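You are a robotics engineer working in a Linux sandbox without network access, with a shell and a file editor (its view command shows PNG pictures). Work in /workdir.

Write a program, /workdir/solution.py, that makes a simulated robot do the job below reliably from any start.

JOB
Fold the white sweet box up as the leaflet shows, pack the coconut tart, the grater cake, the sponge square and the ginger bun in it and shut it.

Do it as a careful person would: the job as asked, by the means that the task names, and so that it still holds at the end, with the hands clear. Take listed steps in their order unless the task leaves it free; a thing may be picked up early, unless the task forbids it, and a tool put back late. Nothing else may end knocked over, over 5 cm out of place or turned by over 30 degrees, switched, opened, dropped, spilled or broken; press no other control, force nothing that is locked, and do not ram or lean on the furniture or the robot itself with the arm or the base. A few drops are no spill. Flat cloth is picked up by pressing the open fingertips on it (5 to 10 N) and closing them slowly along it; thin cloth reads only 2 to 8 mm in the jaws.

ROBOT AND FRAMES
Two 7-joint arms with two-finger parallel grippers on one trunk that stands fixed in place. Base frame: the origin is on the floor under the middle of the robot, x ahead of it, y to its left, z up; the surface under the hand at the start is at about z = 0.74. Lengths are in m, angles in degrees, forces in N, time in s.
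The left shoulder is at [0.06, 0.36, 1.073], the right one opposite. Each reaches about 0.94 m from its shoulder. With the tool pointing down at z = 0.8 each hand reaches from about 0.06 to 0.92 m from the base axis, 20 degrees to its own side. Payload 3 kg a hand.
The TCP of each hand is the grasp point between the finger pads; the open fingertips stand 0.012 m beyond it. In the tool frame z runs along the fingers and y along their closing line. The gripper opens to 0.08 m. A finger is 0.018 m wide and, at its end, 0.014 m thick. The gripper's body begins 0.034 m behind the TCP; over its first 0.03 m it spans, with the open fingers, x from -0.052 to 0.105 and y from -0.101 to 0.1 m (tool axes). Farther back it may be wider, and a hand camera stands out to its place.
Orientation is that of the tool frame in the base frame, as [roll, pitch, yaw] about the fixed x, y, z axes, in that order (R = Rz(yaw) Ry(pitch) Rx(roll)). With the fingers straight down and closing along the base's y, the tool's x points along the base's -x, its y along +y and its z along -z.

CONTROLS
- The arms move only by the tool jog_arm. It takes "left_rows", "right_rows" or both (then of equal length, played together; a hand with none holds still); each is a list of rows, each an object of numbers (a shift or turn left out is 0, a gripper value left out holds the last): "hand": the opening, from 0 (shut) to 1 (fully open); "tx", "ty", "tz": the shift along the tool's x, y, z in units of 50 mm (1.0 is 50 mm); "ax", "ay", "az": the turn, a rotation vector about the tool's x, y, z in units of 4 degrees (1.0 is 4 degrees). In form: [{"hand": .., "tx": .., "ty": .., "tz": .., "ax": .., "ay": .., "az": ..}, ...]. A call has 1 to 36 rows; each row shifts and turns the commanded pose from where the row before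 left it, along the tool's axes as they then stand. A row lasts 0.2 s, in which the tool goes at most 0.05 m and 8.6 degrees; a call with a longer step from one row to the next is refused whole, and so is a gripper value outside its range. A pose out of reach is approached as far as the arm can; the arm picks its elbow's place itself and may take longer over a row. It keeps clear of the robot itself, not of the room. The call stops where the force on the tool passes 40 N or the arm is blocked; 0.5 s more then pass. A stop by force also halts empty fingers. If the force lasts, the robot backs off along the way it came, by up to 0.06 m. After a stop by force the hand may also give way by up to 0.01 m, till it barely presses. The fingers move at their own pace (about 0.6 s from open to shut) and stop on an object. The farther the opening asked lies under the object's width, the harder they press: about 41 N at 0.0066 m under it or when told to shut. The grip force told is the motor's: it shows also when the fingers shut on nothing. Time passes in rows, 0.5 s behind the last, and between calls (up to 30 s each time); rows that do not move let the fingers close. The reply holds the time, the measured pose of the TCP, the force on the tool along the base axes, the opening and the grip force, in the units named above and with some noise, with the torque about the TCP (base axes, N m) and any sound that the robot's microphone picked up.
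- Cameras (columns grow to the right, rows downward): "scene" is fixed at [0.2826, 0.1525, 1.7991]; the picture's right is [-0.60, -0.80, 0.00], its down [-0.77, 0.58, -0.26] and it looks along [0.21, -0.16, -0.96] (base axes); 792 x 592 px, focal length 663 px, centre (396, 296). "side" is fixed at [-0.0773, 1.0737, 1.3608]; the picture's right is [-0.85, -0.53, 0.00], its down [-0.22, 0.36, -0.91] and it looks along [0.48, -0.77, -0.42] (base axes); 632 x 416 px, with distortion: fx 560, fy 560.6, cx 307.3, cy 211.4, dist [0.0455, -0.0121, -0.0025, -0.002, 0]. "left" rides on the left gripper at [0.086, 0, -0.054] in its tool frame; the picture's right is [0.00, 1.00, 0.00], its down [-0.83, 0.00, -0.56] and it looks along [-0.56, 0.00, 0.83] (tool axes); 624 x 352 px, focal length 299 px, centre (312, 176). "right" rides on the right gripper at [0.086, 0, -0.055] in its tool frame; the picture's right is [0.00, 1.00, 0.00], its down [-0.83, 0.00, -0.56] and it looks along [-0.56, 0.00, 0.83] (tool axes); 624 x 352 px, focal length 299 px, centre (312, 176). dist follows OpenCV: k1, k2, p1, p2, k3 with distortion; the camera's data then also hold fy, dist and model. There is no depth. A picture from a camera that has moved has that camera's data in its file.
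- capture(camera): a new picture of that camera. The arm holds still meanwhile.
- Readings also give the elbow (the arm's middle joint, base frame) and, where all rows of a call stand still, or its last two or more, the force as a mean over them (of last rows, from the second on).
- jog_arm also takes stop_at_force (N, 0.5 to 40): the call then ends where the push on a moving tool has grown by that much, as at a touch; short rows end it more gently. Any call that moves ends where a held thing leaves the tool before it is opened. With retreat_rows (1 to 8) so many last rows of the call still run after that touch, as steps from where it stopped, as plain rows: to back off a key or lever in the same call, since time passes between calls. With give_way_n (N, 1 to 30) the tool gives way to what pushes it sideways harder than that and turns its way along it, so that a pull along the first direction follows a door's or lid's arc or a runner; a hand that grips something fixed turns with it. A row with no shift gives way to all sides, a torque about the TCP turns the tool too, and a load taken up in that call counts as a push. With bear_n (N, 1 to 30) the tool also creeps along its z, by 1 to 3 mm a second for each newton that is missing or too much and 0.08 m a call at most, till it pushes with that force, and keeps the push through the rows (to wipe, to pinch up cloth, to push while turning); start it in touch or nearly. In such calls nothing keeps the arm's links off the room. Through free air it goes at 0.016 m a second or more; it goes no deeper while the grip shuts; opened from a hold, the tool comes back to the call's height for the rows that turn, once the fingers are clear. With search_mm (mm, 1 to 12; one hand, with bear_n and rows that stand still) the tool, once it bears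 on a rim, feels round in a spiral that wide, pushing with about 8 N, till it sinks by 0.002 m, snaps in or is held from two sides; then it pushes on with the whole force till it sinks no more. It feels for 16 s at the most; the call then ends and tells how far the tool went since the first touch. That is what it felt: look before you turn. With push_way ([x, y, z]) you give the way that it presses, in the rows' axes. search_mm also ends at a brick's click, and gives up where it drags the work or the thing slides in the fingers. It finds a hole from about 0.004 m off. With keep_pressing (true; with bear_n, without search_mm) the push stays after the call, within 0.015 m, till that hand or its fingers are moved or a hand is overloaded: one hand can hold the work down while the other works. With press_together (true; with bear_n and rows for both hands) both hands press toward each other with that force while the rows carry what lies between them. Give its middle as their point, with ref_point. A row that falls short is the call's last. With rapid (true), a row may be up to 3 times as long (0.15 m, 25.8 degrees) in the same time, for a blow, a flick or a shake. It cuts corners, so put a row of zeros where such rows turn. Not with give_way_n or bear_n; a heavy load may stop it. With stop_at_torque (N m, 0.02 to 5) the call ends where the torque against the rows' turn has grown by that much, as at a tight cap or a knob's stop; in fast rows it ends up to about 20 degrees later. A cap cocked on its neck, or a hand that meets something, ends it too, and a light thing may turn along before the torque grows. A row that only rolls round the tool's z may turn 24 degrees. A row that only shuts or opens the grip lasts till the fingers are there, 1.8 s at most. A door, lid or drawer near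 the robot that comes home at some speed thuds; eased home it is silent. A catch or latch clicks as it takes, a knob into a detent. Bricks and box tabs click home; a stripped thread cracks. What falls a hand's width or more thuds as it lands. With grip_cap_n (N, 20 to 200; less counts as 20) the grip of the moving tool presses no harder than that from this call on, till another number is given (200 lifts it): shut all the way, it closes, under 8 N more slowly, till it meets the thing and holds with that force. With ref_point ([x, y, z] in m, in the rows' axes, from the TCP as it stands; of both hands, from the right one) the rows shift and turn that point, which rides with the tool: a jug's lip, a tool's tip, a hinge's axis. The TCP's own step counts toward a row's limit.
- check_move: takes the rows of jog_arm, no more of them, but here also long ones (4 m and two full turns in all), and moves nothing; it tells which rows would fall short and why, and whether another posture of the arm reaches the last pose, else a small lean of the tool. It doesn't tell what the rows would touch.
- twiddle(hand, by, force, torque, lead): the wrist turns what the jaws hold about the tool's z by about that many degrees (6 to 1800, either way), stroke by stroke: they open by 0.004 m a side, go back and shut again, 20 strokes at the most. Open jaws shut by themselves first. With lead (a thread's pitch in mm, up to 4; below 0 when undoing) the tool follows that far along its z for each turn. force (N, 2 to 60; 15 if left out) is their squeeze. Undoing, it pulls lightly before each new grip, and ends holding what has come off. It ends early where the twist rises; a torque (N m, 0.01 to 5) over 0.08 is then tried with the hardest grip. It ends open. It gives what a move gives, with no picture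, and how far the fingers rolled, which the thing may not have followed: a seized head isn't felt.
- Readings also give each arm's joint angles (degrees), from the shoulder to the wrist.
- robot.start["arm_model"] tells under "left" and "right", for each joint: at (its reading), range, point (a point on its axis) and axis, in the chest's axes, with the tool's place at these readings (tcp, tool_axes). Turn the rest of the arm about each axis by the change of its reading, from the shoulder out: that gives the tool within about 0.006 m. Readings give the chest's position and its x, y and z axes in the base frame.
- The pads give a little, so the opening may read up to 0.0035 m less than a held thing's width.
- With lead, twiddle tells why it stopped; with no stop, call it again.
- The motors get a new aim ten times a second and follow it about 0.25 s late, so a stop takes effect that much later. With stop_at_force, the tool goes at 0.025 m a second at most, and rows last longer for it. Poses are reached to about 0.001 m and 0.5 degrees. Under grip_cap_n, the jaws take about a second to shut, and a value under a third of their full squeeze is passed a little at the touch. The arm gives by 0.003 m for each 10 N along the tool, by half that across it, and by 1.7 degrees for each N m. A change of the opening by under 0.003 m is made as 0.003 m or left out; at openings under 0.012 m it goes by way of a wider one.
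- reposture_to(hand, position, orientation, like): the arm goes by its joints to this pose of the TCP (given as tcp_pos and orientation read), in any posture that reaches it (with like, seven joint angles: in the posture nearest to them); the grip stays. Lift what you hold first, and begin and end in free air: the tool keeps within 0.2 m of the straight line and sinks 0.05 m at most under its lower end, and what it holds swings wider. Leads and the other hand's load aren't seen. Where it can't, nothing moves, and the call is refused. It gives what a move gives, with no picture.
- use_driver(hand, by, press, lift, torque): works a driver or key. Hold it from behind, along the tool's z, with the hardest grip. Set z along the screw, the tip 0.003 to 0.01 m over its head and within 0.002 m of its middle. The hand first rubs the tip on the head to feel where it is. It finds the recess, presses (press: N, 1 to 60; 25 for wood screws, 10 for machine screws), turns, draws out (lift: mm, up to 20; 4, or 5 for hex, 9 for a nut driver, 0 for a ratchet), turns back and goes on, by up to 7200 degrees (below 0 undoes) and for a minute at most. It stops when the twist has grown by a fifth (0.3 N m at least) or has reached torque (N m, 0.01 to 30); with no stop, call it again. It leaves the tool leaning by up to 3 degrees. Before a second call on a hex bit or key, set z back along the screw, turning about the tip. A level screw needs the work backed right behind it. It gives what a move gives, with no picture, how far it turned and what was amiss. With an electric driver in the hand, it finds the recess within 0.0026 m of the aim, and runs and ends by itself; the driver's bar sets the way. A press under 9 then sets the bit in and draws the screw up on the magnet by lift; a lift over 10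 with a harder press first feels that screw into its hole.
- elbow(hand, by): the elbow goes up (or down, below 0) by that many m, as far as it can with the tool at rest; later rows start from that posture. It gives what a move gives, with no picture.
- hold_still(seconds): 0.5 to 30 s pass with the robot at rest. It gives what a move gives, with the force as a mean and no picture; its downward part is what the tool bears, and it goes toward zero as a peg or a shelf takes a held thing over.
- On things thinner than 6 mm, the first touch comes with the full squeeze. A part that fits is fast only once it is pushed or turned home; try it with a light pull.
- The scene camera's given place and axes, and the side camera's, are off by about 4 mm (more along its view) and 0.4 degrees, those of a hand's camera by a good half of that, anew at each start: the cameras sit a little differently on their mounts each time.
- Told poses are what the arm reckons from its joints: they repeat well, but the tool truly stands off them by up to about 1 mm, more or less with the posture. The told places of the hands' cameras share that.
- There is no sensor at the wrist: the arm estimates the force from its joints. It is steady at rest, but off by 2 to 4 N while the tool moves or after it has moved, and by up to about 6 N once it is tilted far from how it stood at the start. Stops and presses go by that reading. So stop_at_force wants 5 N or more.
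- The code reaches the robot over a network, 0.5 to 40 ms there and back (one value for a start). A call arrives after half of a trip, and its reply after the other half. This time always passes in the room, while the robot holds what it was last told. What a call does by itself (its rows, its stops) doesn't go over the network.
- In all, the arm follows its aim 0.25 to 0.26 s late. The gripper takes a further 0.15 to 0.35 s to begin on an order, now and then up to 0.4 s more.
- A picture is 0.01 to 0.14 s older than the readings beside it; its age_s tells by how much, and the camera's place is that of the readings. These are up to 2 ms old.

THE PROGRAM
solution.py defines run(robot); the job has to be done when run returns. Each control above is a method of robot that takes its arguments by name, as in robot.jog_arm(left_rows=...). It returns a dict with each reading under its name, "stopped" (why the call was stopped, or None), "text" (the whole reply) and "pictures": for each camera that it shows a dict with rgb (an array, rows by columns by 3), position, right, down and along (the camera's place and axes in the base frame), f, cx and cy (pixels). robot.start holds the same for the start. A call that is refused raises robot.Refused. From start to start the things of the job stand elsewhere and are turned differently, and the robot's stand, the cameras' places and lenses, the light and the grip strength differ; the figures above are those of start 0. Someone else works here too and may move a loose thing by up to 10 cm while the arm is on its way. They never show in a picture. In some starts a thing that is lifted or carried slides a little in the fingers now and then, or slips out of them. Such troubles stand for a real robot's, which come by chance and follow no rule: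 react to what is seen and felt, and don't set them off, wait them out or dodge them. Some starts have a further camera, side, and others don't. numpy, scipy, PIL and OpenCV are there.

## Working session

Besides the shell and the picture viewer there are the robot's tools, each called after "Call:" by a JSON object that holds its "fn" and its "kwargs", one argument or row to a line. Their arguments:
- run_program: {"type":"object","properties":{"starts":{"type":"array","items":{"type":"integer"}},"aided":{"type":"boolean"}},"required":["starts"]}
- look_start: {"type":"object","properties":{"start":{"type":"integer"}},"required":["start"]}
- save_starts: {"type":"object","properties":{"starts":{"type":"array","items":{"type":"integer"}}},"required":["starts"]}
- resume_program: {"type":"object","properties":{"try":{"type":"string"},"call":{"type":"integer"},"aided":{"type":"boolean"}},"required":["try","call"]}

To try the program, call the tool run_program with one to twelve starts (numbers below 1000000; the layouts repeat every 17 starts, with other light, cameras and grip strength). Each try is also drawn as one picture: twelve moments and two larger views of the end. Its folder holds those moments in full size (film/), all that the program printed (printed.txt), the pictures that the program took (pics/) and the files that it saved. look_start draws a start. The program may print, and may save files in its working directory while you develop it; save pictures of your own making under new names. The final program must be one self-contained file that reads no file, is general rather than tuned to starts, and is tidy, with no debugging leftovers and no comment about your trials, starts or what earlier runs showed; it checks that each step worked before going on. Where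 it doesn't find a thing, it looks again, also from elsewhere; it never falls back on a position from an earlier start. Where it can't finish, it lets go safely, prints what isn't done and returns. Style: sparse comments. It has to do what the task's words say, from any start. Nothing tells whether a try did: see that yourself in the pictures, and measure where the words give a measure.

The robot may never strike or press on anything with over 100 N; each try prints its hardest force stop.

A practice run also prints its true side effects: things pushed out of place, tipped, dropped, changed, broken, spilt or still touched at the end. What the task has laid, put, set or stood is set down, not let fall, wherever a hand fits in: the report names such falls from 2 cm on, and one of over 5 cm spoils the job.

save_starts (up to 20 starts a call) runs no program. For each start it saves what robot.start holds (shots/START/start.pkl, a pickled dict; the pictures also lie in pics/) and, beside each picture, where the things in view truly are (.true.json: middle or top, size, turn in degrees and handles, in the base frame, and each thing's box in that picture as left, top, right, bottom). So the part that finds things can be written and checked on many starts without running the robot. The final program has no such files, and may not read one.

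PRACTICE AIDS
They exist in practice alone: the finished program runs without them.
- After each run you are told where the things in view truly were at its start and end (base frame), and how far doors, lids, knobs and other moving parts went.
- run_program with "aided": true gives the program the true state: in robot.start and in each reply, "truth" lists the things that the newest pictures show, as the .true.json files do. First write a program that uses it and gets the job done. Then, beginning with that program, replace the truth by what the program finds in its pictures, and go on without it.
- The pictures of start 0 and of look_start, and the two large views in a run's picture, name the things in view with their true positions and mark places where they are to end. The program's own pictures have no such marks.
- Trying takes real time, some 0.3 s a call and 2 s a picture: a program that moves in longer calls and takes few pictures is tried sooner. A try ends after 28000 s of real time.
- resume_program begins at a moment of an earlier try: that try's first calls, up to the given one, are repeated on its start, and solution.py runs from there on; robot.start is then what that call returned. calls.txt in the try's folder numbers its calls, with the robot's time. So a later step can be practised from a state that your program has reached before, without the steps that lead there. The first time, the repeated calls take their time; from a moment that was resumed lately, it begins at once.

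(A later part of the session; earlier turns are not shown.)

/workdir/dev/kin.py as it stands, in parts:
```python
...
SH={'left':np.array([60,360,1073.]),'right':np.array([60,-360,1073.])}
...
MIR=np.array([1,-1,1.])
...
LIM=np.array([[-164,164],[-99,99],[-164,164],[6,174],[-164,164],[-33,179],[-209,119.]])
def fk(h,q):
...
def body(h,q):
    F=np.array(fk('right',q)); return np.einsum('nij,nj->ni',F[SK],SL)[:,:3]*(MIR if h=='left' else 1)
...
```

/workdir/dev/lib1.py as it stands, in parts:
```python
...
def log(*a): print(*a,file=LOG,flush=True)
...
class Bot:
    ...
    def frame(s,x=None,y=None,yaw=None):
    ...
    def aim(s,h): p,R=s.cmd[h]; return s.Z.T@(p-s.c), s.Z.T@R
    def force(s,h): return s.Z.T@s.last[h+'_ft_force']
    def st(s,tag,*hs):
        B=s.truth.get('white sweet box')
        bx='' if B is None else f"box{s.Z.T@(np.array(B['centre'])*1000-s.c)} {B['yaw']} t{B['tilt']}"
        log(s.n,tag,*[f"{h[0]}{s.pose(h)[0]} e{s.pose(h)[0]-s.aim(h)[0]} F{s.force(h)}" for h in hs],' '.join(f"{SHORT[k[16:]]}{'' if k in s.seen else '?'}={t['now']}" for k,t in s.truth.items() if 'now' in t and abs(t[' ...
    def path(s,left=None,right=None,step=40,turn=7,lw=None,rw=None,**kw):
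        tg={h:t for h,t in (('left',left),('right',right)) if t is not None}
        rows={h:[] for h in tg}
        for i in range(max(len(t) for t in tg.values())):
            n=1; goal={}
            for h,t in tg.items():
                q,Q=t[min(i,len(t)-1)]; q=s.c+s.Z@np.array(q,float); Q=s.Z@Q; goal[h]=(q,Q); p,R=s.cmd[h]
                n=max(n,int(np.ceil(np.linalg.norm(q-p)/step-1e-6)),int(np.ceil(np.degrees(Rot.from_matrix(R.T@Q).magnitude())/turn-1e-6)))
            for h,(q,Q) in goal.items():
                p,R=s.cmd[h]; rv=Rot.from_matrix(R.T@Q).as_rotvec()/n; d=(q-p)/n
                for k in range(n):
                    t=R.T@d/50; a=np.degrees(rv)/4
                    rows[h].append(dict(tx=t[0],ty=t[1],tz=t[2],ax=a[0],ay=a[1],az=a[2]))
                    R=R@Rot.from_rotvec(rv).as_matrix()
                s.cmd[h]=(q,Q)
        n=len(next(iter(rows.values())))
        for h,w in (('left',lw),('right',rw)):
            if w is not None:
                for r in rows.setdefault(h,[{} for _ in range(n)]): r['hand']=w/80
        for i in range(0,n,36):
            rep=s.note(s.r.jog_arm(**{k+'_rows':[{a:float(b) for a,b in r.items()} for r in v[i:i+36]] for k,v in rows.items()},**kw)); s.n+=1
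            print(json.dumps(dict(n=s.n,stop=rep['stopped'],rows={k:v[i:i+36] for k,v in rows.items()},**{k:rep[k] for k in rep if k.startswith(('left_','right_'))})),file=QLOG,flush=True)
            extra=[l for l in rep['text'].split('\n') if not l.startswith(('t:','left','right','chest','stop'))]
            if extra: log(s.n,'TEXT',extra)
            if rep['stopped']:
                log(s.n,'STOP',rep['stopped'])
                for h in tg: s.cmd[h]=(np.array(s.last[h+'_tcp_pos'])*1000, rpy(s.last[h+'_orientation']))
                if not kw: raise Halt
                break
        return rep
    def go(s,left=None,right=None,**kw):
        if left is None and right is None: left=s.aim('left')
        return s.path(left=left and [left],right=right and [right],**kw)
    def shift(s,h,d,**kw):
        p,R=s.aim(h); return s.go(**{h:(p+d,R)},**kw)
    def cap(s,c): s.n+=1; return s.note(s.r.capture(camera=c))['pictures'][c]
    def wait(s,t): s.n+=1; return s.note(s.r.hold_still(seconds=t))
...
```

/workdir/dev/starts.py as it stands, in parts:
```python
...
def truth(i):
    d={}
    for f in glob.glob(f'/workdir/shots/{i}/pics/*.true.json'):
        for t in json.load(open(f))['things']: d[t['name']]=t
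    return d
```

```bash
cd /workdir; cat >> dev/kin.py <<'EOF'

def _rz(t):
    c,s=np.cos(t),np.sin(t); o=np.zeros_like(t); return np.stack([c,-s,o,s,c,o,o,o,o+1],-1).reshape(*np.shape(t),3,3)
_RX=np.array([[1,0,0],[0,0,-1],[0,1,0.]])
def postures(h,p,R,dq=5):
    """all postures for a pose, sampled over q7; returns q (n,7) and sphere centres (n,m,3)"""
    if h=='left': p=p*MIR; R=R*np.outer(MIR,MIR)
    q7=np.arange(-204,115,dq,dtype=float); c=np.sqrt(.5)
    R7=R@np.array([[-c,-c,0],[c,-c,0],[0,0,1]]).T; o7=p-207*R[:,2]
    R6=R7@_rz(-np.radians(q7+45))@_RX.T; Wc=o7-88*R6[:,:,0]; d=SH['right']-Wc
    L1,L2=np.hypot(82.5,316),np.hypot(82.5,384)
    ca=(L1**2+L2**2-(d*d).sum(1))/(2*L1*L2); ok=np.abs(ca)<1
    q4=np.arccos(np.clip(ca,-1,1))+np.arctan2(316,82.5)+np.arctan2(384,82.5)-2*np.pi
    sx=-82.5*np.cos(q4)-316*np.sin(q4)+82.5; sy=82.5*np.sin(q4)-316*np.cos(q4)-384
    s6=np.einsum('nji,nj->ni',R6,d); s5=s6[:,2]/sx; ok&=np.abs(s5)<1; out=[]
    for q5 in (np.arcsin(np.clip(s5,-1,1)),(2*np.pi-np.arcsin(np.clip(s5,-1,1)))%(2*np.pi)-np.pi):
        q6=(np.arctan2(sy,sx*np.cos(q5))-np.arctan2(s6[:,1],s6[:,0]))%(2*np.pi)
        R5=R6@_rz(-q6)@_RX.T; R4=R5@_rz(-q5)@_RX; R3=R4@_rz(-q4)@_RX.T
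        q2=np.arccos(R3[:,2,2]); q1=np.arctan2(R3[:,1,2],R3[:,0,2]); q3=np.arctan2(R3[:,2,1],-R3[:,2,0])
        q=np.degrees(np.stack([q1,q2,q3,-q4,q5,np.pi-q6,np.radians(q7)],1))
        good=ok&((q>LIM[:,0]+5)&(q<LIM[:,1]-5)).all(1)
        o3=SH['right']+316*R3[:,:,2]; o4=o3+82.5*R3[:,:,0]; R2=R3@_rz(-q3)@_RX.T; n=len(q)
        Rs=np.stack([R2,R2,R3,R4,R5,R6,np.broadcast_to(R7,R6.shape),np.broadcast_to(R,R6.shape)],1)
        Os=np.stack([o3*0+SH['right'],o3*0+SH['right'],o3,o4,Wc,Wc,o3*0+o7,o3*0+p],1)
        P=np.einsum('nmij,mj->nmi',Rs[good][:,SK],SL[:,:3])+Os[good][:,SK]
        out.append((q[good],P*(MIR if h=='left' else 1),o4[good]))
    return [np.concatenate(x) for x in zip(*out)]
def gaps(A,B):
    m=SK>=3; A=A[:,m]; B=B[:,m]; r=SR[m]
    a=A.reshape(-1,3); b=B.reshape(-1,3)
    D=np.sqrt(np.maximum((a*a).sum(1)[:,None]+(b*b).sum(1)[None]-2*a@b.T,0)).reshape(len(A),len(r),len(B),len(r))
    return (D-r[None,:,None,None]-r).min((1,3))
EOF
cat > dev/geo.py <<'EOF'
import numpy as np
from scipy.spatial.transform import Rotation as Rot
def rot(axis, deg):
    a=np.array(axis,float); return Rot.from_rotvec(a/np.linalg.norm(a)*np.radians(deg)).as_matrix()
def Rx(d): return rot([1,0,0],d)
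def Ry(d): return rot([0,1,0],d)
def Rz(d): return rot([0,0,1],d)
DOWN=np.diag([-1.,1,-1])
V=lambda *a: np.array(a,float)
sind=lambda a: np.sin(np.radians(a)); cosd=lambda a: np.cos(np.radians(a))
def at(point,off,R): return (np.array(point,float)-R@np.array(off,float),R)
np.set_printoptions(suppress=True,precision=1,linewidth=160)
EOF
python3 - <<'EOF'
import sys; sys.path.insert(0,'/workdir/dev')
from kin import *; from geo import *
p=V(600,100,800);R=Rx(20)@DOWN
for h in SH:
    q,P,E=postures(h,p,R); print(len(q),max(np.abs(fk(h,x)[-1][:3,3]-p).max() for x in q),max(np.abs(body(h,x)-y).max() for x,y in zip(q,P)))
def best(box,l,r,zmin=1120):
    c=V(box[0],box[1],740); Z=Rz(box[2])
    ql,A,El=postures('left',c+Z@l[0],Z@l[1]); qr,B,Er=postures('right',c+Z@r[0],Z@r[1])
    if not len(ql) or not len(qr): return None
    ml=(El[:,2]>zmin)&(abs(ql[:,5])>12); mr=(Er[:,2]>zmin)&(abs(qr[:,5])>12)
    if not ml.any() or not mr.any(): return None
    G=gaps(A[ml],B[mr]); i,j=np.unravel_index(G.argmax(),G.shape)
    return round(G[i,j]),round(G[El[ml,2].argmax(),Er[mr,2].argmax()]),ql[ml][i].round(),qr[mr][j].round()
for box in ((530,180,0),(530,180,20),(530,180,40),(570,280,20),(470,130,20)):
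    print(box)
    for name,l in (('x0',(V(139,0,12),Rz(180)@DOWN if 0 else DOWN)),('x1',(V(77,0,40),DOWN)),('x1lean',(V(77,0,40),Ry(25)@DOWN))):
        for hn,r in (('v',(V(-45,0,15),DOWN)),('lean-u',at((-45,0,3),(8,0,12),Ry(-25)@DOWN)),('lean-v',at((-30,-30,3),(8,0,12),Rz(90)@Ry(-25)@DOWN))):
            print('  ',name,hn,best(box,l,r))
EOF
```

```text
16 3.836930773104541e-13 5.329070518200751e-13
17 3.410605131648481e-13 4.547473508864641e-13
(530, 180, 0)
   x0 v (-4, -22, array([ 41.,  48., -25., 104.,  33.,  36.,  -4.]), array([ 93.,  70., -54.,  87.,  63.,  57.,  21.]))
   x0 lean-u (44, 44, array([ 48.,  51., -33., 103.,  42.,  39.,  -9.]), array([102.,  70., -52.,  98.,  55.,  28.,  31.]))
   x0 lean-v (6, -9, array([ -7.,  48.,  24., 104., -31.,  35.,  36.]), array([ 70.,  49., -22., 101.,  76.,  31., -99.]))
   x1 v (-55, -65, array([ 79.,  63., -63., 114.,  73.,  56., -24.]), array([ 27.,  56.,  29.,  90., -35.,  44.,  71.]))
   x1 lean-u (-18, -18, array([ 79.,  63., -63., 114.,  73.,  56., -24.]), array([ 28.,  53.,  29.,  96., -76.,  41., 106.]))
   x1 lean-v (-33, -33, array([ 28.,  33.,  -9., 120.,  10.,  27.,  11.]), array([ 70.,  49., -22., 101.,  76.,  31., -99.]))
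   x1lean v (2, 2, array([ 61.,  62., -55.,  95.,  53.,  81., -14.]), array([ 27.,  56.,  29.,  90., -35.,  44.,  71.]))
   x1lean lean-u (24, 24, array([ 61.,  62., -55.,  95.,  53.,  81., -14.]), array([ 28.,  53.,  29.,  96., -76.,  41., 106.]))
   x1lean lean-v (0, 0, array([ 61.,  62., -55.,  95.,  53.,  81., -14.]), array([ 11.,  56.,  35., 106., -33.,  12., -29.]))
(530, 180, 20)
   x0 v (-1, -41, array([-39.,  65.,  56., 105., -70.,  53.,  71.]), array([ 90.,  64., -48.,  90.,  57.,  53.,   1.]))
   x0 lean-u (44, 44, array([ 45.,  48., -32., 108.,  42.,  37.,   6.]), array([ 97.,  63., -43., 102.,  66.,  18.,  -4.]))
   x0 lean-v (6, 5, array([  8.,  41.,   4., 110.,  -5.,  29.,  36.]), array([  45.,   47.,    1.,   99.,   46.,   31., -104.]))
   x1 v (-36, -83, array([-40.,  54.,  56., 118., -65.,  47.,  76.]), array([ 90.,  64., -48.,  90.,  57.,  53.,   1.]))
   x1 lean-u (-18, -18, array([ 82.,  71., -69., 116.,  81.,  63.,  -9.]), array([ 41.,  47.,   7., 102., -65.,  18.,  86.]))
   x1 lean-v (-33, -46, array([ 49.,  37., -31., 121.,  37.,  31.,  11.]), array([  55.,   48.,  -10.,   98.,   57.,   36., -109.]))
   x1lean v (2, 2, array([ 62.,  64., -60., 100.,  64.,  84.,  -4.]), array([ 32.,  52.,  21.,  93., -26.,  40.,  46.]))
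   x1lean lean-u (24, 24, array([ 62.,  64., -60., 100.,  64.,  84.,  -4.]), array([ 41.,  47.,   7., 102., -65.,  18.,  86.]))
   x1lean lean-v (0, 0, array([ 62.,  64., -60., 100.,  64.,  84.,  -4.]), array([ 27.,  49.,  20., 102.,  21.,  24., -89.]))
(530, 180, 40)
   x0 v (16, -30, array([-30.,  48.,  38., 114., -50.,  36.,  81.]), array([ 95.,  71., -57.,  91.,  68.,  59., -24.]))
   x0 lean-u (44, 44, array([ 42.,  45., -31., 115.,  43.,  33.,  21.]), array([ 91.,  59., -39., 103.,  83.,  18., -44.]))
   x0 lean-v (6, 6, array([ 24.,  39., -13., 117.,  19.,  26.,  36.]), array([  26.,   52.,   20.,   93.,   16.,   38., -104.]))
   x1 v (-36, -69, array([-15.,  34.,  26., 125., -32.,  28.,  76.]), array([ 95.,  71., -57.,  91.,  68.,  59., -24.]))
   x1 lean-u (-18, -18, array([ 75.,  56., -59., 121.,  69.,  49.,  11.]), array([ 18.,  53.,  29., 103., -84.,  19.,  71.]))
   x1 lean-v (-33, -44, array([ 75.,  56., -59., 121.,  69.,  49.,  11.]), array([ 20.,  54.,  26.,  93.,   7.,  37., -99.]))
   x1lean v (2, 2, array([ 54.,  50., -49., 110.,  60.,  71.,  11.]), array([ 95.,  71., -57.,  91.,  68.,  59., -24.]))
   x1lean lean-u (24, 24, array([ 65.,  66., -65., 108.,  75.,  85.,   6.]), array([ 18.,  53.,  29., 103., -84.,  19.,  71.]))
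   x1lean lean-v (0, 0, array([ 65.,  66., -65., 108.,  75.,  85.,   6.]), array([  26.,   52.,   20.,   93.,   16.,   38., -104.]))
(570, 280, 20)
   x0 v None
   x0 lean-u (44, 44, array([ 37.,  53., -36., 101.,  45.,  41.,  -4.]), array([ 81.,  68., -33.,  78.,  29.,  24.,  26.]))
   x0 lean-v (6, -6, array([-13.,  46.,  16., 103., -21.,  34.,  36.]), array([ 58.,  65., -16.,  68.,  53.,  46., -94.]))
   x1 v None
   x1 lean-u (-18, -18, array([ 60.,  57., -57., 113.,  66.,  50., -14.]), array([ 63.,  61., -12.,  79., -14.,  22.,  51.]))
   x1 lean-v (-33, -33, array([ 24.,  36., -18., 118.,  21.,  30.,  11.]), array([ 58.,  65., -16.,  68.,  53.,  46., -94.]))
   x1lean v None
   x1lean lean-u (24, 24, array([ 47.,  65., -57.,  93.,  58.,  84.,  -9.]), array([ 42.,  62.,  16.,  75., -54.,  31.,  71.]))
   x1lean lean-v (0, 0, array([ 47.,  65., -57.,  93.,  58.,  84.,  -9.]), array([ 58.,  65., -16.,  68.,  53.,  46., -94.]))
(470, 130, 20)
   x0 v (16, -37, array([-38.,  61.,  56., 114., -72.,  50.,  81.]), array([109.,  69., -61., 108.,  76.,  57.,  -9.]))
   x0 lean-u (44, 12, array([ 11.,  37.,   7., 120., -11.,  24.,  46.]), array([  -3.,   62.,   56.,  117., -107.,   50.,  101.]))
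   x0 lean-v (6, -1, array([ 22.,  36.,  -3., 120.,   4.,  24.,  36.]), array([  30.,   40.,   19.,  118.,   39.,   17., -104.]))
   x1 v (-36, -91, array([-22.,  37.,  40., 128., -48.,  31.,  76.]), array([109.,  69., -61., 108.,  76.,  57.,  -9.]))
   x1 lean-u (-18, -27, array([ 92.,  64., -66., 125.,  79.,  57.,  -4.]), array([  -3.,   62.,   56.,  117., -107.,   50.,  101.]))
   x1 lean-v (-33, -64, array([ 66.,  36., -38., 128.,  46.,  30.,  11.]), array([  36.,   39.,   13.,  117.,   47.,   20., -109.]))
   x1lean v (2, 2, array([ 68.,  52., -54., 112.,  59.,  73.,   1.]), array([109.,  69., -61., 108.,  76.,  57.,  -9.]))
   x1lean lean-u (24, 24, array([ 77.,  67., -67., 110.,  72.,  87.,  -4.]), array([  -3.,   62.,   56.,  117., -107.,   50.,  101.]))
   x1lean lean-v (0, 0, array([ 77.,  67., -67., 110.,  72.,  87.,  -4.]), array([ 14.,  44.,  32., 120.,  11.,  13., -84.]))
```

```bash
cd /workdir; python3 - <<'EOF'
s=open('dev/lib1.py').read()
s=s.replace("""f"{h[0]}{s.pose(h)[0]} e{s.pose(h)[0]-s.aim(h)[0]} F{s.force(h)}\"""","""f"{h[0]}{s.pose(h)[0]} e{s.pose(h)[0]-s.aim(h)[0]} r{np.degrees(Rot.from_matrix(s.pose(h)[1]@s.aim(h)[1].T).as_rotvec())} F{s.force(h)} w{s.last[h+'_width']*1000:.1f}/{s.last[h+'_grip_force']:.0f}\"""")
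s=s.replace("if not kw: raise Halt","if 'stop_at_force' not in kw: raise Halt")
open('dev/lib1.py','w').write(s)
EOF
cat > dev/t8.py <<'EOF'
def main(b):
    b.frame(500.2,208,-7.3)
    H=Rz(-90)@DOWN
    b.go(left=(V(95,0,120),H),lw=78)
    w0=75; d=130-w0-14; D=81.5-d
    def pose(th,press,w=None):
        a=th+np.degrees(np.arcsin(D/48.5*sind(th))) if th>0 else 0
        if w is None: w=D*cosd(th)+48.5*cosd(a-th)-14
        return at((d,0,3-press),(0,-w/2-14,12),Ry(-th)@H)
    b.go(left=pose(0,-8,w0)); b.go(left=pose(0,7,w0),step=2); b.st('press','left'); log(b.Z.T@b.last['left_ft_torque']*1000)
    b.go(lw=0,grip_cap_n=20); b.st('pinch','left')
    for t in ((2,4,6,8,10),(13,16,19,22),(25,28,31,34)):
        b.path(left=[pose(x,7) for x in t]); b.st(f'tilt{t[-1]}','left')
    b.cap('side'); b.cap('left')
    b.go(lw=80); b.st('open','left')
    b.shift('left',V(10,0,60)); b.st('rel'); b.wait(3); b.st('rel')
    b.frame()
    a0=b.truth['white sweet box right side']['now']
    if a0<25: return
    def grip(a,r,n=0): return (V(81.5+r*cosd(a)+n*sind(a),0,1.5+r*sind(a)-n*cosd(a)),Ry(90-a)@H)
    g=62; r=32
    b.go(left=grip(g,75,6),lw=45); b.go(left=grip(g,r,6),step=10); b.st('straddle','left')
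    b.go(left=grip(g,r),lw=0,grip_cap_n=200); b.go(lw=0); b.st('grip','left')
    a1=g
    for a in (75,90,105,115,122):
        b.path(left=[grip(x,r) for x in np.linspace(a1,a,5)[1:]]); b.st(f'twist{a}','left')
        if a==90: b.wait(10); b.st('held')
        b.path(left=[grip(x,r) for x in np.linspace(a,a-10,3)[1:]]); a1=a-10
        b.go(lw=45); b.st('  open'); b.wait(3); b.st('  open')
        b.go(lw=0); b.go(lw=0)
    b.go(lw=45); b.go(left=grip(100,90)); b.st('end'); b.wait(25); b.st('end')
    b.cap('side')
EOF
cat dev/lib1.py dev/t8.py > solution.py
```

```text
(no output)
```

Call:
{"fn": "run_program", "kwargs": {
  "starts": [3],
  "aided": true
}}

```text
start 3: the program ran to its end; ended at 22 s after 12 calls; force stops 0; side effects: none; picture: runs/011_start3/film.png
truly, at the start (base frame, m): white sweet box middle [0.5, 0.208, 0.741], turned -7.0 degrees; coconut tart middle [0.635, -0.133, 0.762], turned 162.0 degrees; white sweet box inside top [0.501, 0.21, 0.743], turned -7.0 degrees; grater cake middle [0.609, -0.211, 0.762], turned 166.0 degrees; sponge square middle [0.583, -0.288, 0.762], turned 157.0 degrees; ginger bun middle [0.557, -0.366, 0.762], turned 162.0 degrees; cooling board middle [0.596, -0.249, 0.746], turned 162.0 degrees; white sweet box right side middle [0.606, 0.195, 0.741], turned to 0.0 degrees (shut 90.0, open 0.0); white sweet box right back ear middle [0.62, 0.304, 0.741], turned to 0.0 degrees (shut 90.0, open 0.0); white sweet box right front ear middle [0.592, 0.083, 0.741], turned to -0.0 degrees (shut 90.0, open 0.0); leaflet middle [0.872, 0.054, 0.873], turned -83.0 degrees; white sweet box back wall middle [0.514, 0.318, 0.741], turned to -0.0 degrees (shut 90.0, open 0.0); white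 sweet box front wall middle [0.486, 0.098, 0.741], turned to -0.0 degrees (shut 90.0, open 0.0); white sweet box wall top middle [0.483, 0.07, 0.741], turned to -0.0 degrees (shut 90.0, open 0.0); white sweet box right lid wing middle [0.623, 0.415, 0.741], turned to 0.0 degrees (shut 90.0, open 0.0); white sweet box inner wall middle [0.48, 0.043, 0.741], turned to 0.0 degrees (shut 90.0, open 0.0)
truly, at the end (base frame, m): white sweet box middle [0.475, 0.214, 0.741], turned -9.0 degrees; coconut tart middle [0.635, -0.133, 0.762], turned 162.0 degrees; white sweet box inside top [0.475, 0.216, 0.743], turned -9.0 degrees; grater cake middle [0.609, -0.211, 0.762], turned 166.0 degrees; sponge square middle [0.583, -0.288, 0.762], turned 157.0 degrees; ginger bun middle [0.557, -0.366, 0.762], turned 162.0 degrees; white sweet box right side middle [0.58, 0.197, 0.742], turned to 0.7 degrees (shut 90.0, open 0.0); white sweet box right back ear middle [0.597, 0.307, 0.742], turned to 0.6 degrees (shut 90.0, open 0.0); white sweet box right front ear middle [0.561, 0.086, 0.742], turned to 0.3 degrees (shut 90.0, open 0.0); white sweet box back wall middle [0.493, 0.324, 0.741], turned to -0.0 degrees (shut 90.0, open 0.0); white sweet box front wall middle [0.457, 0.105, 0.742], turned to 0.2 degrees (shut 90.0, open 0.0); white sweet box wall top middle [0.452, 0.077, 0.742], turned to -0.1 degrees (shut 90.0, open 0.0); white sweet box inner wall middle [0.448, 0.05, 0.742], turned to -0.0 degrees (shut 90.0, open 0.0); white sweet box left side middle [0.37, 0.232, 0.742], turned to 0.1 degrees (shut 90.0, open 0.0); white sweet box right lid wing middle [0.605, 0.416, 0.742], turned to 0.1 degrees (shut 90.0, open 0.0); white sweet box left back ear middle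 [0.388, 0.341, 0.742], turned to 0.4 degrees (shut 90.0, open 0.0)
truly, parts that move: white sweet box right side turns from 90 (shut) to 0 (open) degrees: 0 at the start, 0 to 0.7 on the way, 0.7 at the end; white sweet box right back ear turns from 90 (shut) to 0 (open) degrees: 0 at the start, 0 to 0.6 on the way, 0.6 at the end; white sweet box right front ear turns from 90 (shut) to 0 (open) degrees: -0 at the start, -0 to 0.3 on the way, 0.3 at the end; white sweet box back wall turns from 90 (shut) to 0 (open) degrees: -0 at the start, -0 to 0.1 on the way, -0 at the end; white sweet box front wall turns from 90 (shut) to 0 (open) degrees: -0 at the start, -0 to 0.3 on the way, 0.2 at the end; white sweet box wall top turns from 90 (shut) to 0 (open) degrees: -0 at the start, -0.1 to -0 on the way, -0.1 at the end; white sweet box right lid wing turns from 90 (shut) to 0 (open) degrees: 0 at the start, 0 to 0.1 on the way, 0.1 at the end; white sweet box inner wall turns from 90 (shut) to 0 (open) degrees: 0 at the start, 0 to 0 on the way, -0 at the end
```

```bash
cd /workdir; cat $(ls -d runs/* | tail -1)/log.txt | cut -c1-300
```

```text
frame 500.2 208 -7.3
3 press l[92.9 -0.4 13.8] e[ 0.4 -0.4  5.8] r[-0.   1.1 -0. ] F[ 0.   2.8 18.3] w79.9/0  box[-0.2 -0.   1. ] -7.0 t0
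[  30.4 1022.1   30. ]
4 pinch l[93.3 -0.6 14.7] e[ 0.8 -0.6  6.7] r[-0.1  0.  -0. ] F[-2.5  0.6 17.4] w0.0/34  box[-10.5   1.7   1. ] -8.0 t0
5 tilt10 l[89.  -0.6 16.8] e[-0.1 -0.6  0.1] r[-0.3  0.2  0.1] F[2.1 2.1 2.2] w0.0/34  box[-11.6   2.5   1. ] -8.0 t0
6 tilt22 l[81.8  0.8 24.4] e[ 0.   0.8 -1. ] r[-0.1  0.3  0.2] F[ 2.   0.8 -0.9] w0.0/34  box[-11.6   2.5   2. ] -8.0 t0
7 tilt34 l[71.8  0.1 31.3] e[-0.   0.1  0.1] r[ 0.  -0.1 -0. ] F[1.8 1.7 1.3] w0.0/34  box[-11.6   2.5   2. ] -8.0 t0
10 open l[76.4 -0.9 40.3] e[ 4.6 -0.9  9.1] r[-0.3 -0.3  0. ] F[ 9.6  2.5 20.3] w77.2/0  box[-22.7   2.1   1. ] -9.0 t0
11 rel  box[-25.8   2.7   1. ] -9.0 t0
12 rel  box[-25.8   2.7   1. ] -9.0 t0
frame 475.0 214.0 -9.27
```

```bash
cd /workdir; ls; ls dev; cat dev/lib1.py; cat dev/t8.py
```

```text
dev
pics
runs
shots
solution.py
start0
geo.py
kin.py
lib0.py
lib1.py
mont.py
rect.py
starts.py
t1.py
t2.py
t3.py
t4.py
t5.py
t6.py
t7.py
t8.py
import numpy as np, cv2, json, os
from scipy.spatial.transform import Rotation as Rot
np.set_printoptions(suppress=True, precision=1, linewidth=160)

def rpy(o): return Rot.from_euler('xyz', o, degrees=True).as_matrix()
def rot(axis, deg):
    a=np.array(axis,float); return Rot.from_rotvec(a/np.linalg.norm(a)*np.radians(deg)).as_matrix()
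def Rx(d): return rot([1,0,0],d)
def Ry(d): return rot([0,1,0],d)
def Rz(d): return rot([0,0,1],d)
DOWN=np.diag([-1.,1,-1])
V=lambda *a: np.array(a,float)
sind=lambda a: np.sin(np.radians(a)); cosd=lambda a: np.cos(np.radians(a))
LOG=open('log.txt','w'); QLOG=open('q.jsonl','w')
def log(*a): print(*a,file=LOG,flush=True)
SHORT={'right side':'RS','left side':'LS','right back ear':'RB','left back ear':'LB','right front ear':'RF','left front ear':'LF','front wall':'FW','wall top':'WT','inner wall':'IW','back wall':'BW','lid':'LID','lid flap':'FL','right lid wing':'RW','left lid wing':'LW'}

class Halt(Exception): pass
def run(robot):
    b=Bot(robot)
    try: main(b)
    except Halt: b.st('halt','left','right'); b.cap('scene')

class Bot:
    """mm, box frame"""
    def __init__(s, robot):
        s.r=robot; s.last=robot.start; s.truth={}; s.n=0; s.seen=set()
        s.note(robot.start)
        s.cmd={h:(np.array(s.last[h+'_tcp_pos'])*1000, rpy(s.last[h+'_orientation'])) for h in ('left','right')}
        s.c=np.zeros(3); s.Z=np.eye(3)
    def note(s, rep):
        if 'left_tcp_pos' in rep: s.last=rep
        s.seen=set()
        for t in rep.get('truth') or []: s.truth[t['name']]=t; s.seen.add(t['name'])
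        return rep
    def frame(s,x=None,y=None,yaw=None):
        if x is None:
            B=s.truth['white sweet box']; x,y=np.array(B['centre'][:2])*1000; yaw=B['yaw']
            ys=[]
            for a,b_,off in (('left side','right side',0),('front wall','back wall',-90),('inner wall','lid',-90)):
                a,b_='white sweet box '+a,'white sweet box '+b_
                if a in s.seen and b_ in s.seen and (off==0 or 'front' in a or abs(s.truth[a]['now'])+abs(s.truth[b_]['now'])<2):
                    d=np.array(s.truth[b_]['pivot'])-s.truth[a]['pivot']; ys.append(np.degrees(np.arctan2(d[1],d[0]))+off)
            yaw=np.mean([yaw]+[q for q in ys if abs(q-yaw)<1])
        s.c=V(x,y,740); s.Z=Rz(yaw); log('frame',x,y,round(yaw,2))
    def pose(s,h): return s.Z.T@(np.array(s.last[h+'_tcp_pos'])*1000-s.c), s.Z.T@rpy(s.last[h+'_orientation'])
    def aim(s,h): p,R=s.cmd[h]; return s.Z.T@(p-s.c), s.Z.T@R
    def force(s,h): return s.Z.T@s.last[h+'_ft_force']
    def st(s,tag,*hs):
        B=s.truth.get('white sweet box')
        bx='' if B is None else f"box{s.Z.T@(np.array(B['centre'])*1000-s.c)} {B['yaw']} t{B['tilt']}"
        log(s.n,tag,*[f"{h[0]}{s.pose(h)[0]} e{s.pose(h)[0]-s.aim(h)[0]} r{np.degrees(Rot.from_matrix(s.pose(h)[1]@s.aim(h)[1].T).as_rotvec())} F{s.force(h)} w{s.last[h+'_width']*1000:.1f}/{s.last[h+'_grip_force']:.0f}" for h in hs],' '.join(f"{SHORT[k[16:]]}{'' if k in s.seen else '?'}={t['now']}" for k,t in s.truth.items() if 'now' in t and abs(t['now'])>0.9),bx)
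    def path(s,left=None,right=None,step=40,turn=7,lw=None,rw=None,**kw):
        tg={h:t for h,t in (('left',left),('right',right)) if t is not None}
        rows={h:[] for h in tg}
        for i in range(max(len(t) for t in tg.values())):
            n=1; goal={}
            for h,t in tg.items():
                q,Q=t[min(i,len(t)-1)]; q=s.c+s.Z@np.array(q,float); Q=s.Z@Q; goal[h]=(q,Q); p,R=s.cmd[h]
                n=max(n,int(np.ceil(np.linalg.norm(q-p)/step-1e-6)),int(np.ceil(np.degrees(Rot.from_matrix(R.T@Q).magnitude())/turn-1e-6)))
            for h,(q,Q) in goal.items():
                p,R=s.cmd[h]; rv=Rot.from_matrix(R.T@Q).as_rotvec()/n; d=(q-p)/n
                for k in range(n):
                    t=R.T@d/50; a=np.degrees(rv)/4
                    rows[h].append(dict(tx=t[0],ty=t[1],tz=t[2],ax=a[0],ay=a[1],az=a[2]))
                    R=R@Rot.from_rotvec(rv).as_matrix()
                s.cmd[h]=(q,Q)
        n=len(next(iter(rows.values())))
        for h,w in (('left',lw),('right',rw)):
            if w is not None:
                for r in rows.setdefault(h,[{} for _ in range(n)]): r['hand']=w/80
        for i in range(0,n,36):
            rep=s.note(s.r.jog_arm(**{k+'_rows':[{a:float(b) for a,b in r.items()} for r in v[i:i+36]] for k,v in rows.items()},**kw)); s.n+=1
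            print(json.dumps(dict(n=s.n,stop=rep['stopped'],rows={k:v[i:i+36] for k,v in rows.items()},**{k:rep[k] for k in rep if k.startswith(('left_','right_'))})),file=QLOG,flush=True)
            extra=[l for l in rep['text'].split('\n') if not l.startswith(('t:','left','right','chest','stop'))]
            if extra: log(s.n,'TEXT',extra)
            if rep['stopped']:
                log(s.n,'STOP',rep['stopped'])
                for h in tg: s.cmd[h]=(np.array(s.last[h+'_tcp_pos'])*1000, rpy(s.last[h+'_orientation']))
                if 'stop_at_force' not in kw: raise Halt
                break
        return rep
    def go(s,left=None,right=None,**kw):
        if left is None and right is None: left=s.aim('left')
        return s.path(left=left and [left],right=right and [right],**kw)
    def shift(s,h,d,**kw):
        p,R=s.aim(h); return s.go(**{h:(p+d,R)},**kw)
    def cap(s,c): s.n+=1; return s.note(s.r.capture(camera=c))['pictures'][c]
    def wait(s,t): s.n+=1; return s.note(s.r.hold_still(seconds=t))
def at(point,off,R): return (np.array(point,float)-R@np.array(off,float),R)
def main(b):
    b.frame(500.2,208,-7.3)
    H=Rz(-90)@DOWN
    b.go(left=(V(95,0,120),H),lw=78)
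    w0=75; d=130-w0-14; D=81.5-d
    def pose(th,press,w=None):
        a=th+np.degrees(np.arcsin(D/48.5*sind(th))) if th>0 else 0
        if w is None: w=D*cosd(th)+48.5*cosd(a-th)-14
        return at((d,0,3-press),(0,-w/2-14,12),Ry(-th)@H)
    b.go(left=pose(0,-8,w0)); b.go(left=pose(0,7,w0),step=2); b.st('press','left'); log(b.Z.T@b.last['left_ft_torque']*1000)
    b.go(lw=0,grip_cap_n=20); b.st('pinch','left')
    for t in ((2,4,6,8,10),(13,16,19,22),(25,28,31,34)):
        b.path(left=[pose(x,7) for x in t]); b.st(f'tilt{t[-1]}','left')
    b.cap('side'); b.cap('left')
    b.go(lw=80); b.st('open','left')
    b.shift('left',V(10,0,60)); b.st('rel'); b.wait(3); b.st('rel')
    b.frame()
    a0=b.truth['white sweet box right side']['now']
    if a0<25: return
    def grip(a,r,n=0): return (V(81.5+r*cosd(a)+n*sind(a),0,1.5+r*sind(a)-n*cosd(a)),Ry(90-a)@H)
    g=62; r=32
    b.go(left=grip(g,75,6),lw=45); b.go(left=grip(g,r,6),step=10); b.st('straddle','left')
    b.go(left=grip(g,r),lw=0,grip_cap_n=200); b.go(lw=0); b.st('grip','left')
    a1=g
    for a in (75,90,105,115,122):
        b.path(left=[grip(x,r) for x in np.linspace(a1,a,5)[1:]]); b.st(f'twist{a}','left')
        if a==90: b.wait(10); b.st('held')
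        b.path(left=[grip(x,r) for x in np.linspace(a,a-10,3)[1:]]); a1=a-10
        b.go(lw=45); b.st('  open'); b.wait(3); b.st('  open')
        b.go(lw=0); b.go(lw=0)
    b.go(lw=45); b.go(left=grip(100,90)); b.st('end'); b.wait(25); b.st('end')
    b.cap('side')
```

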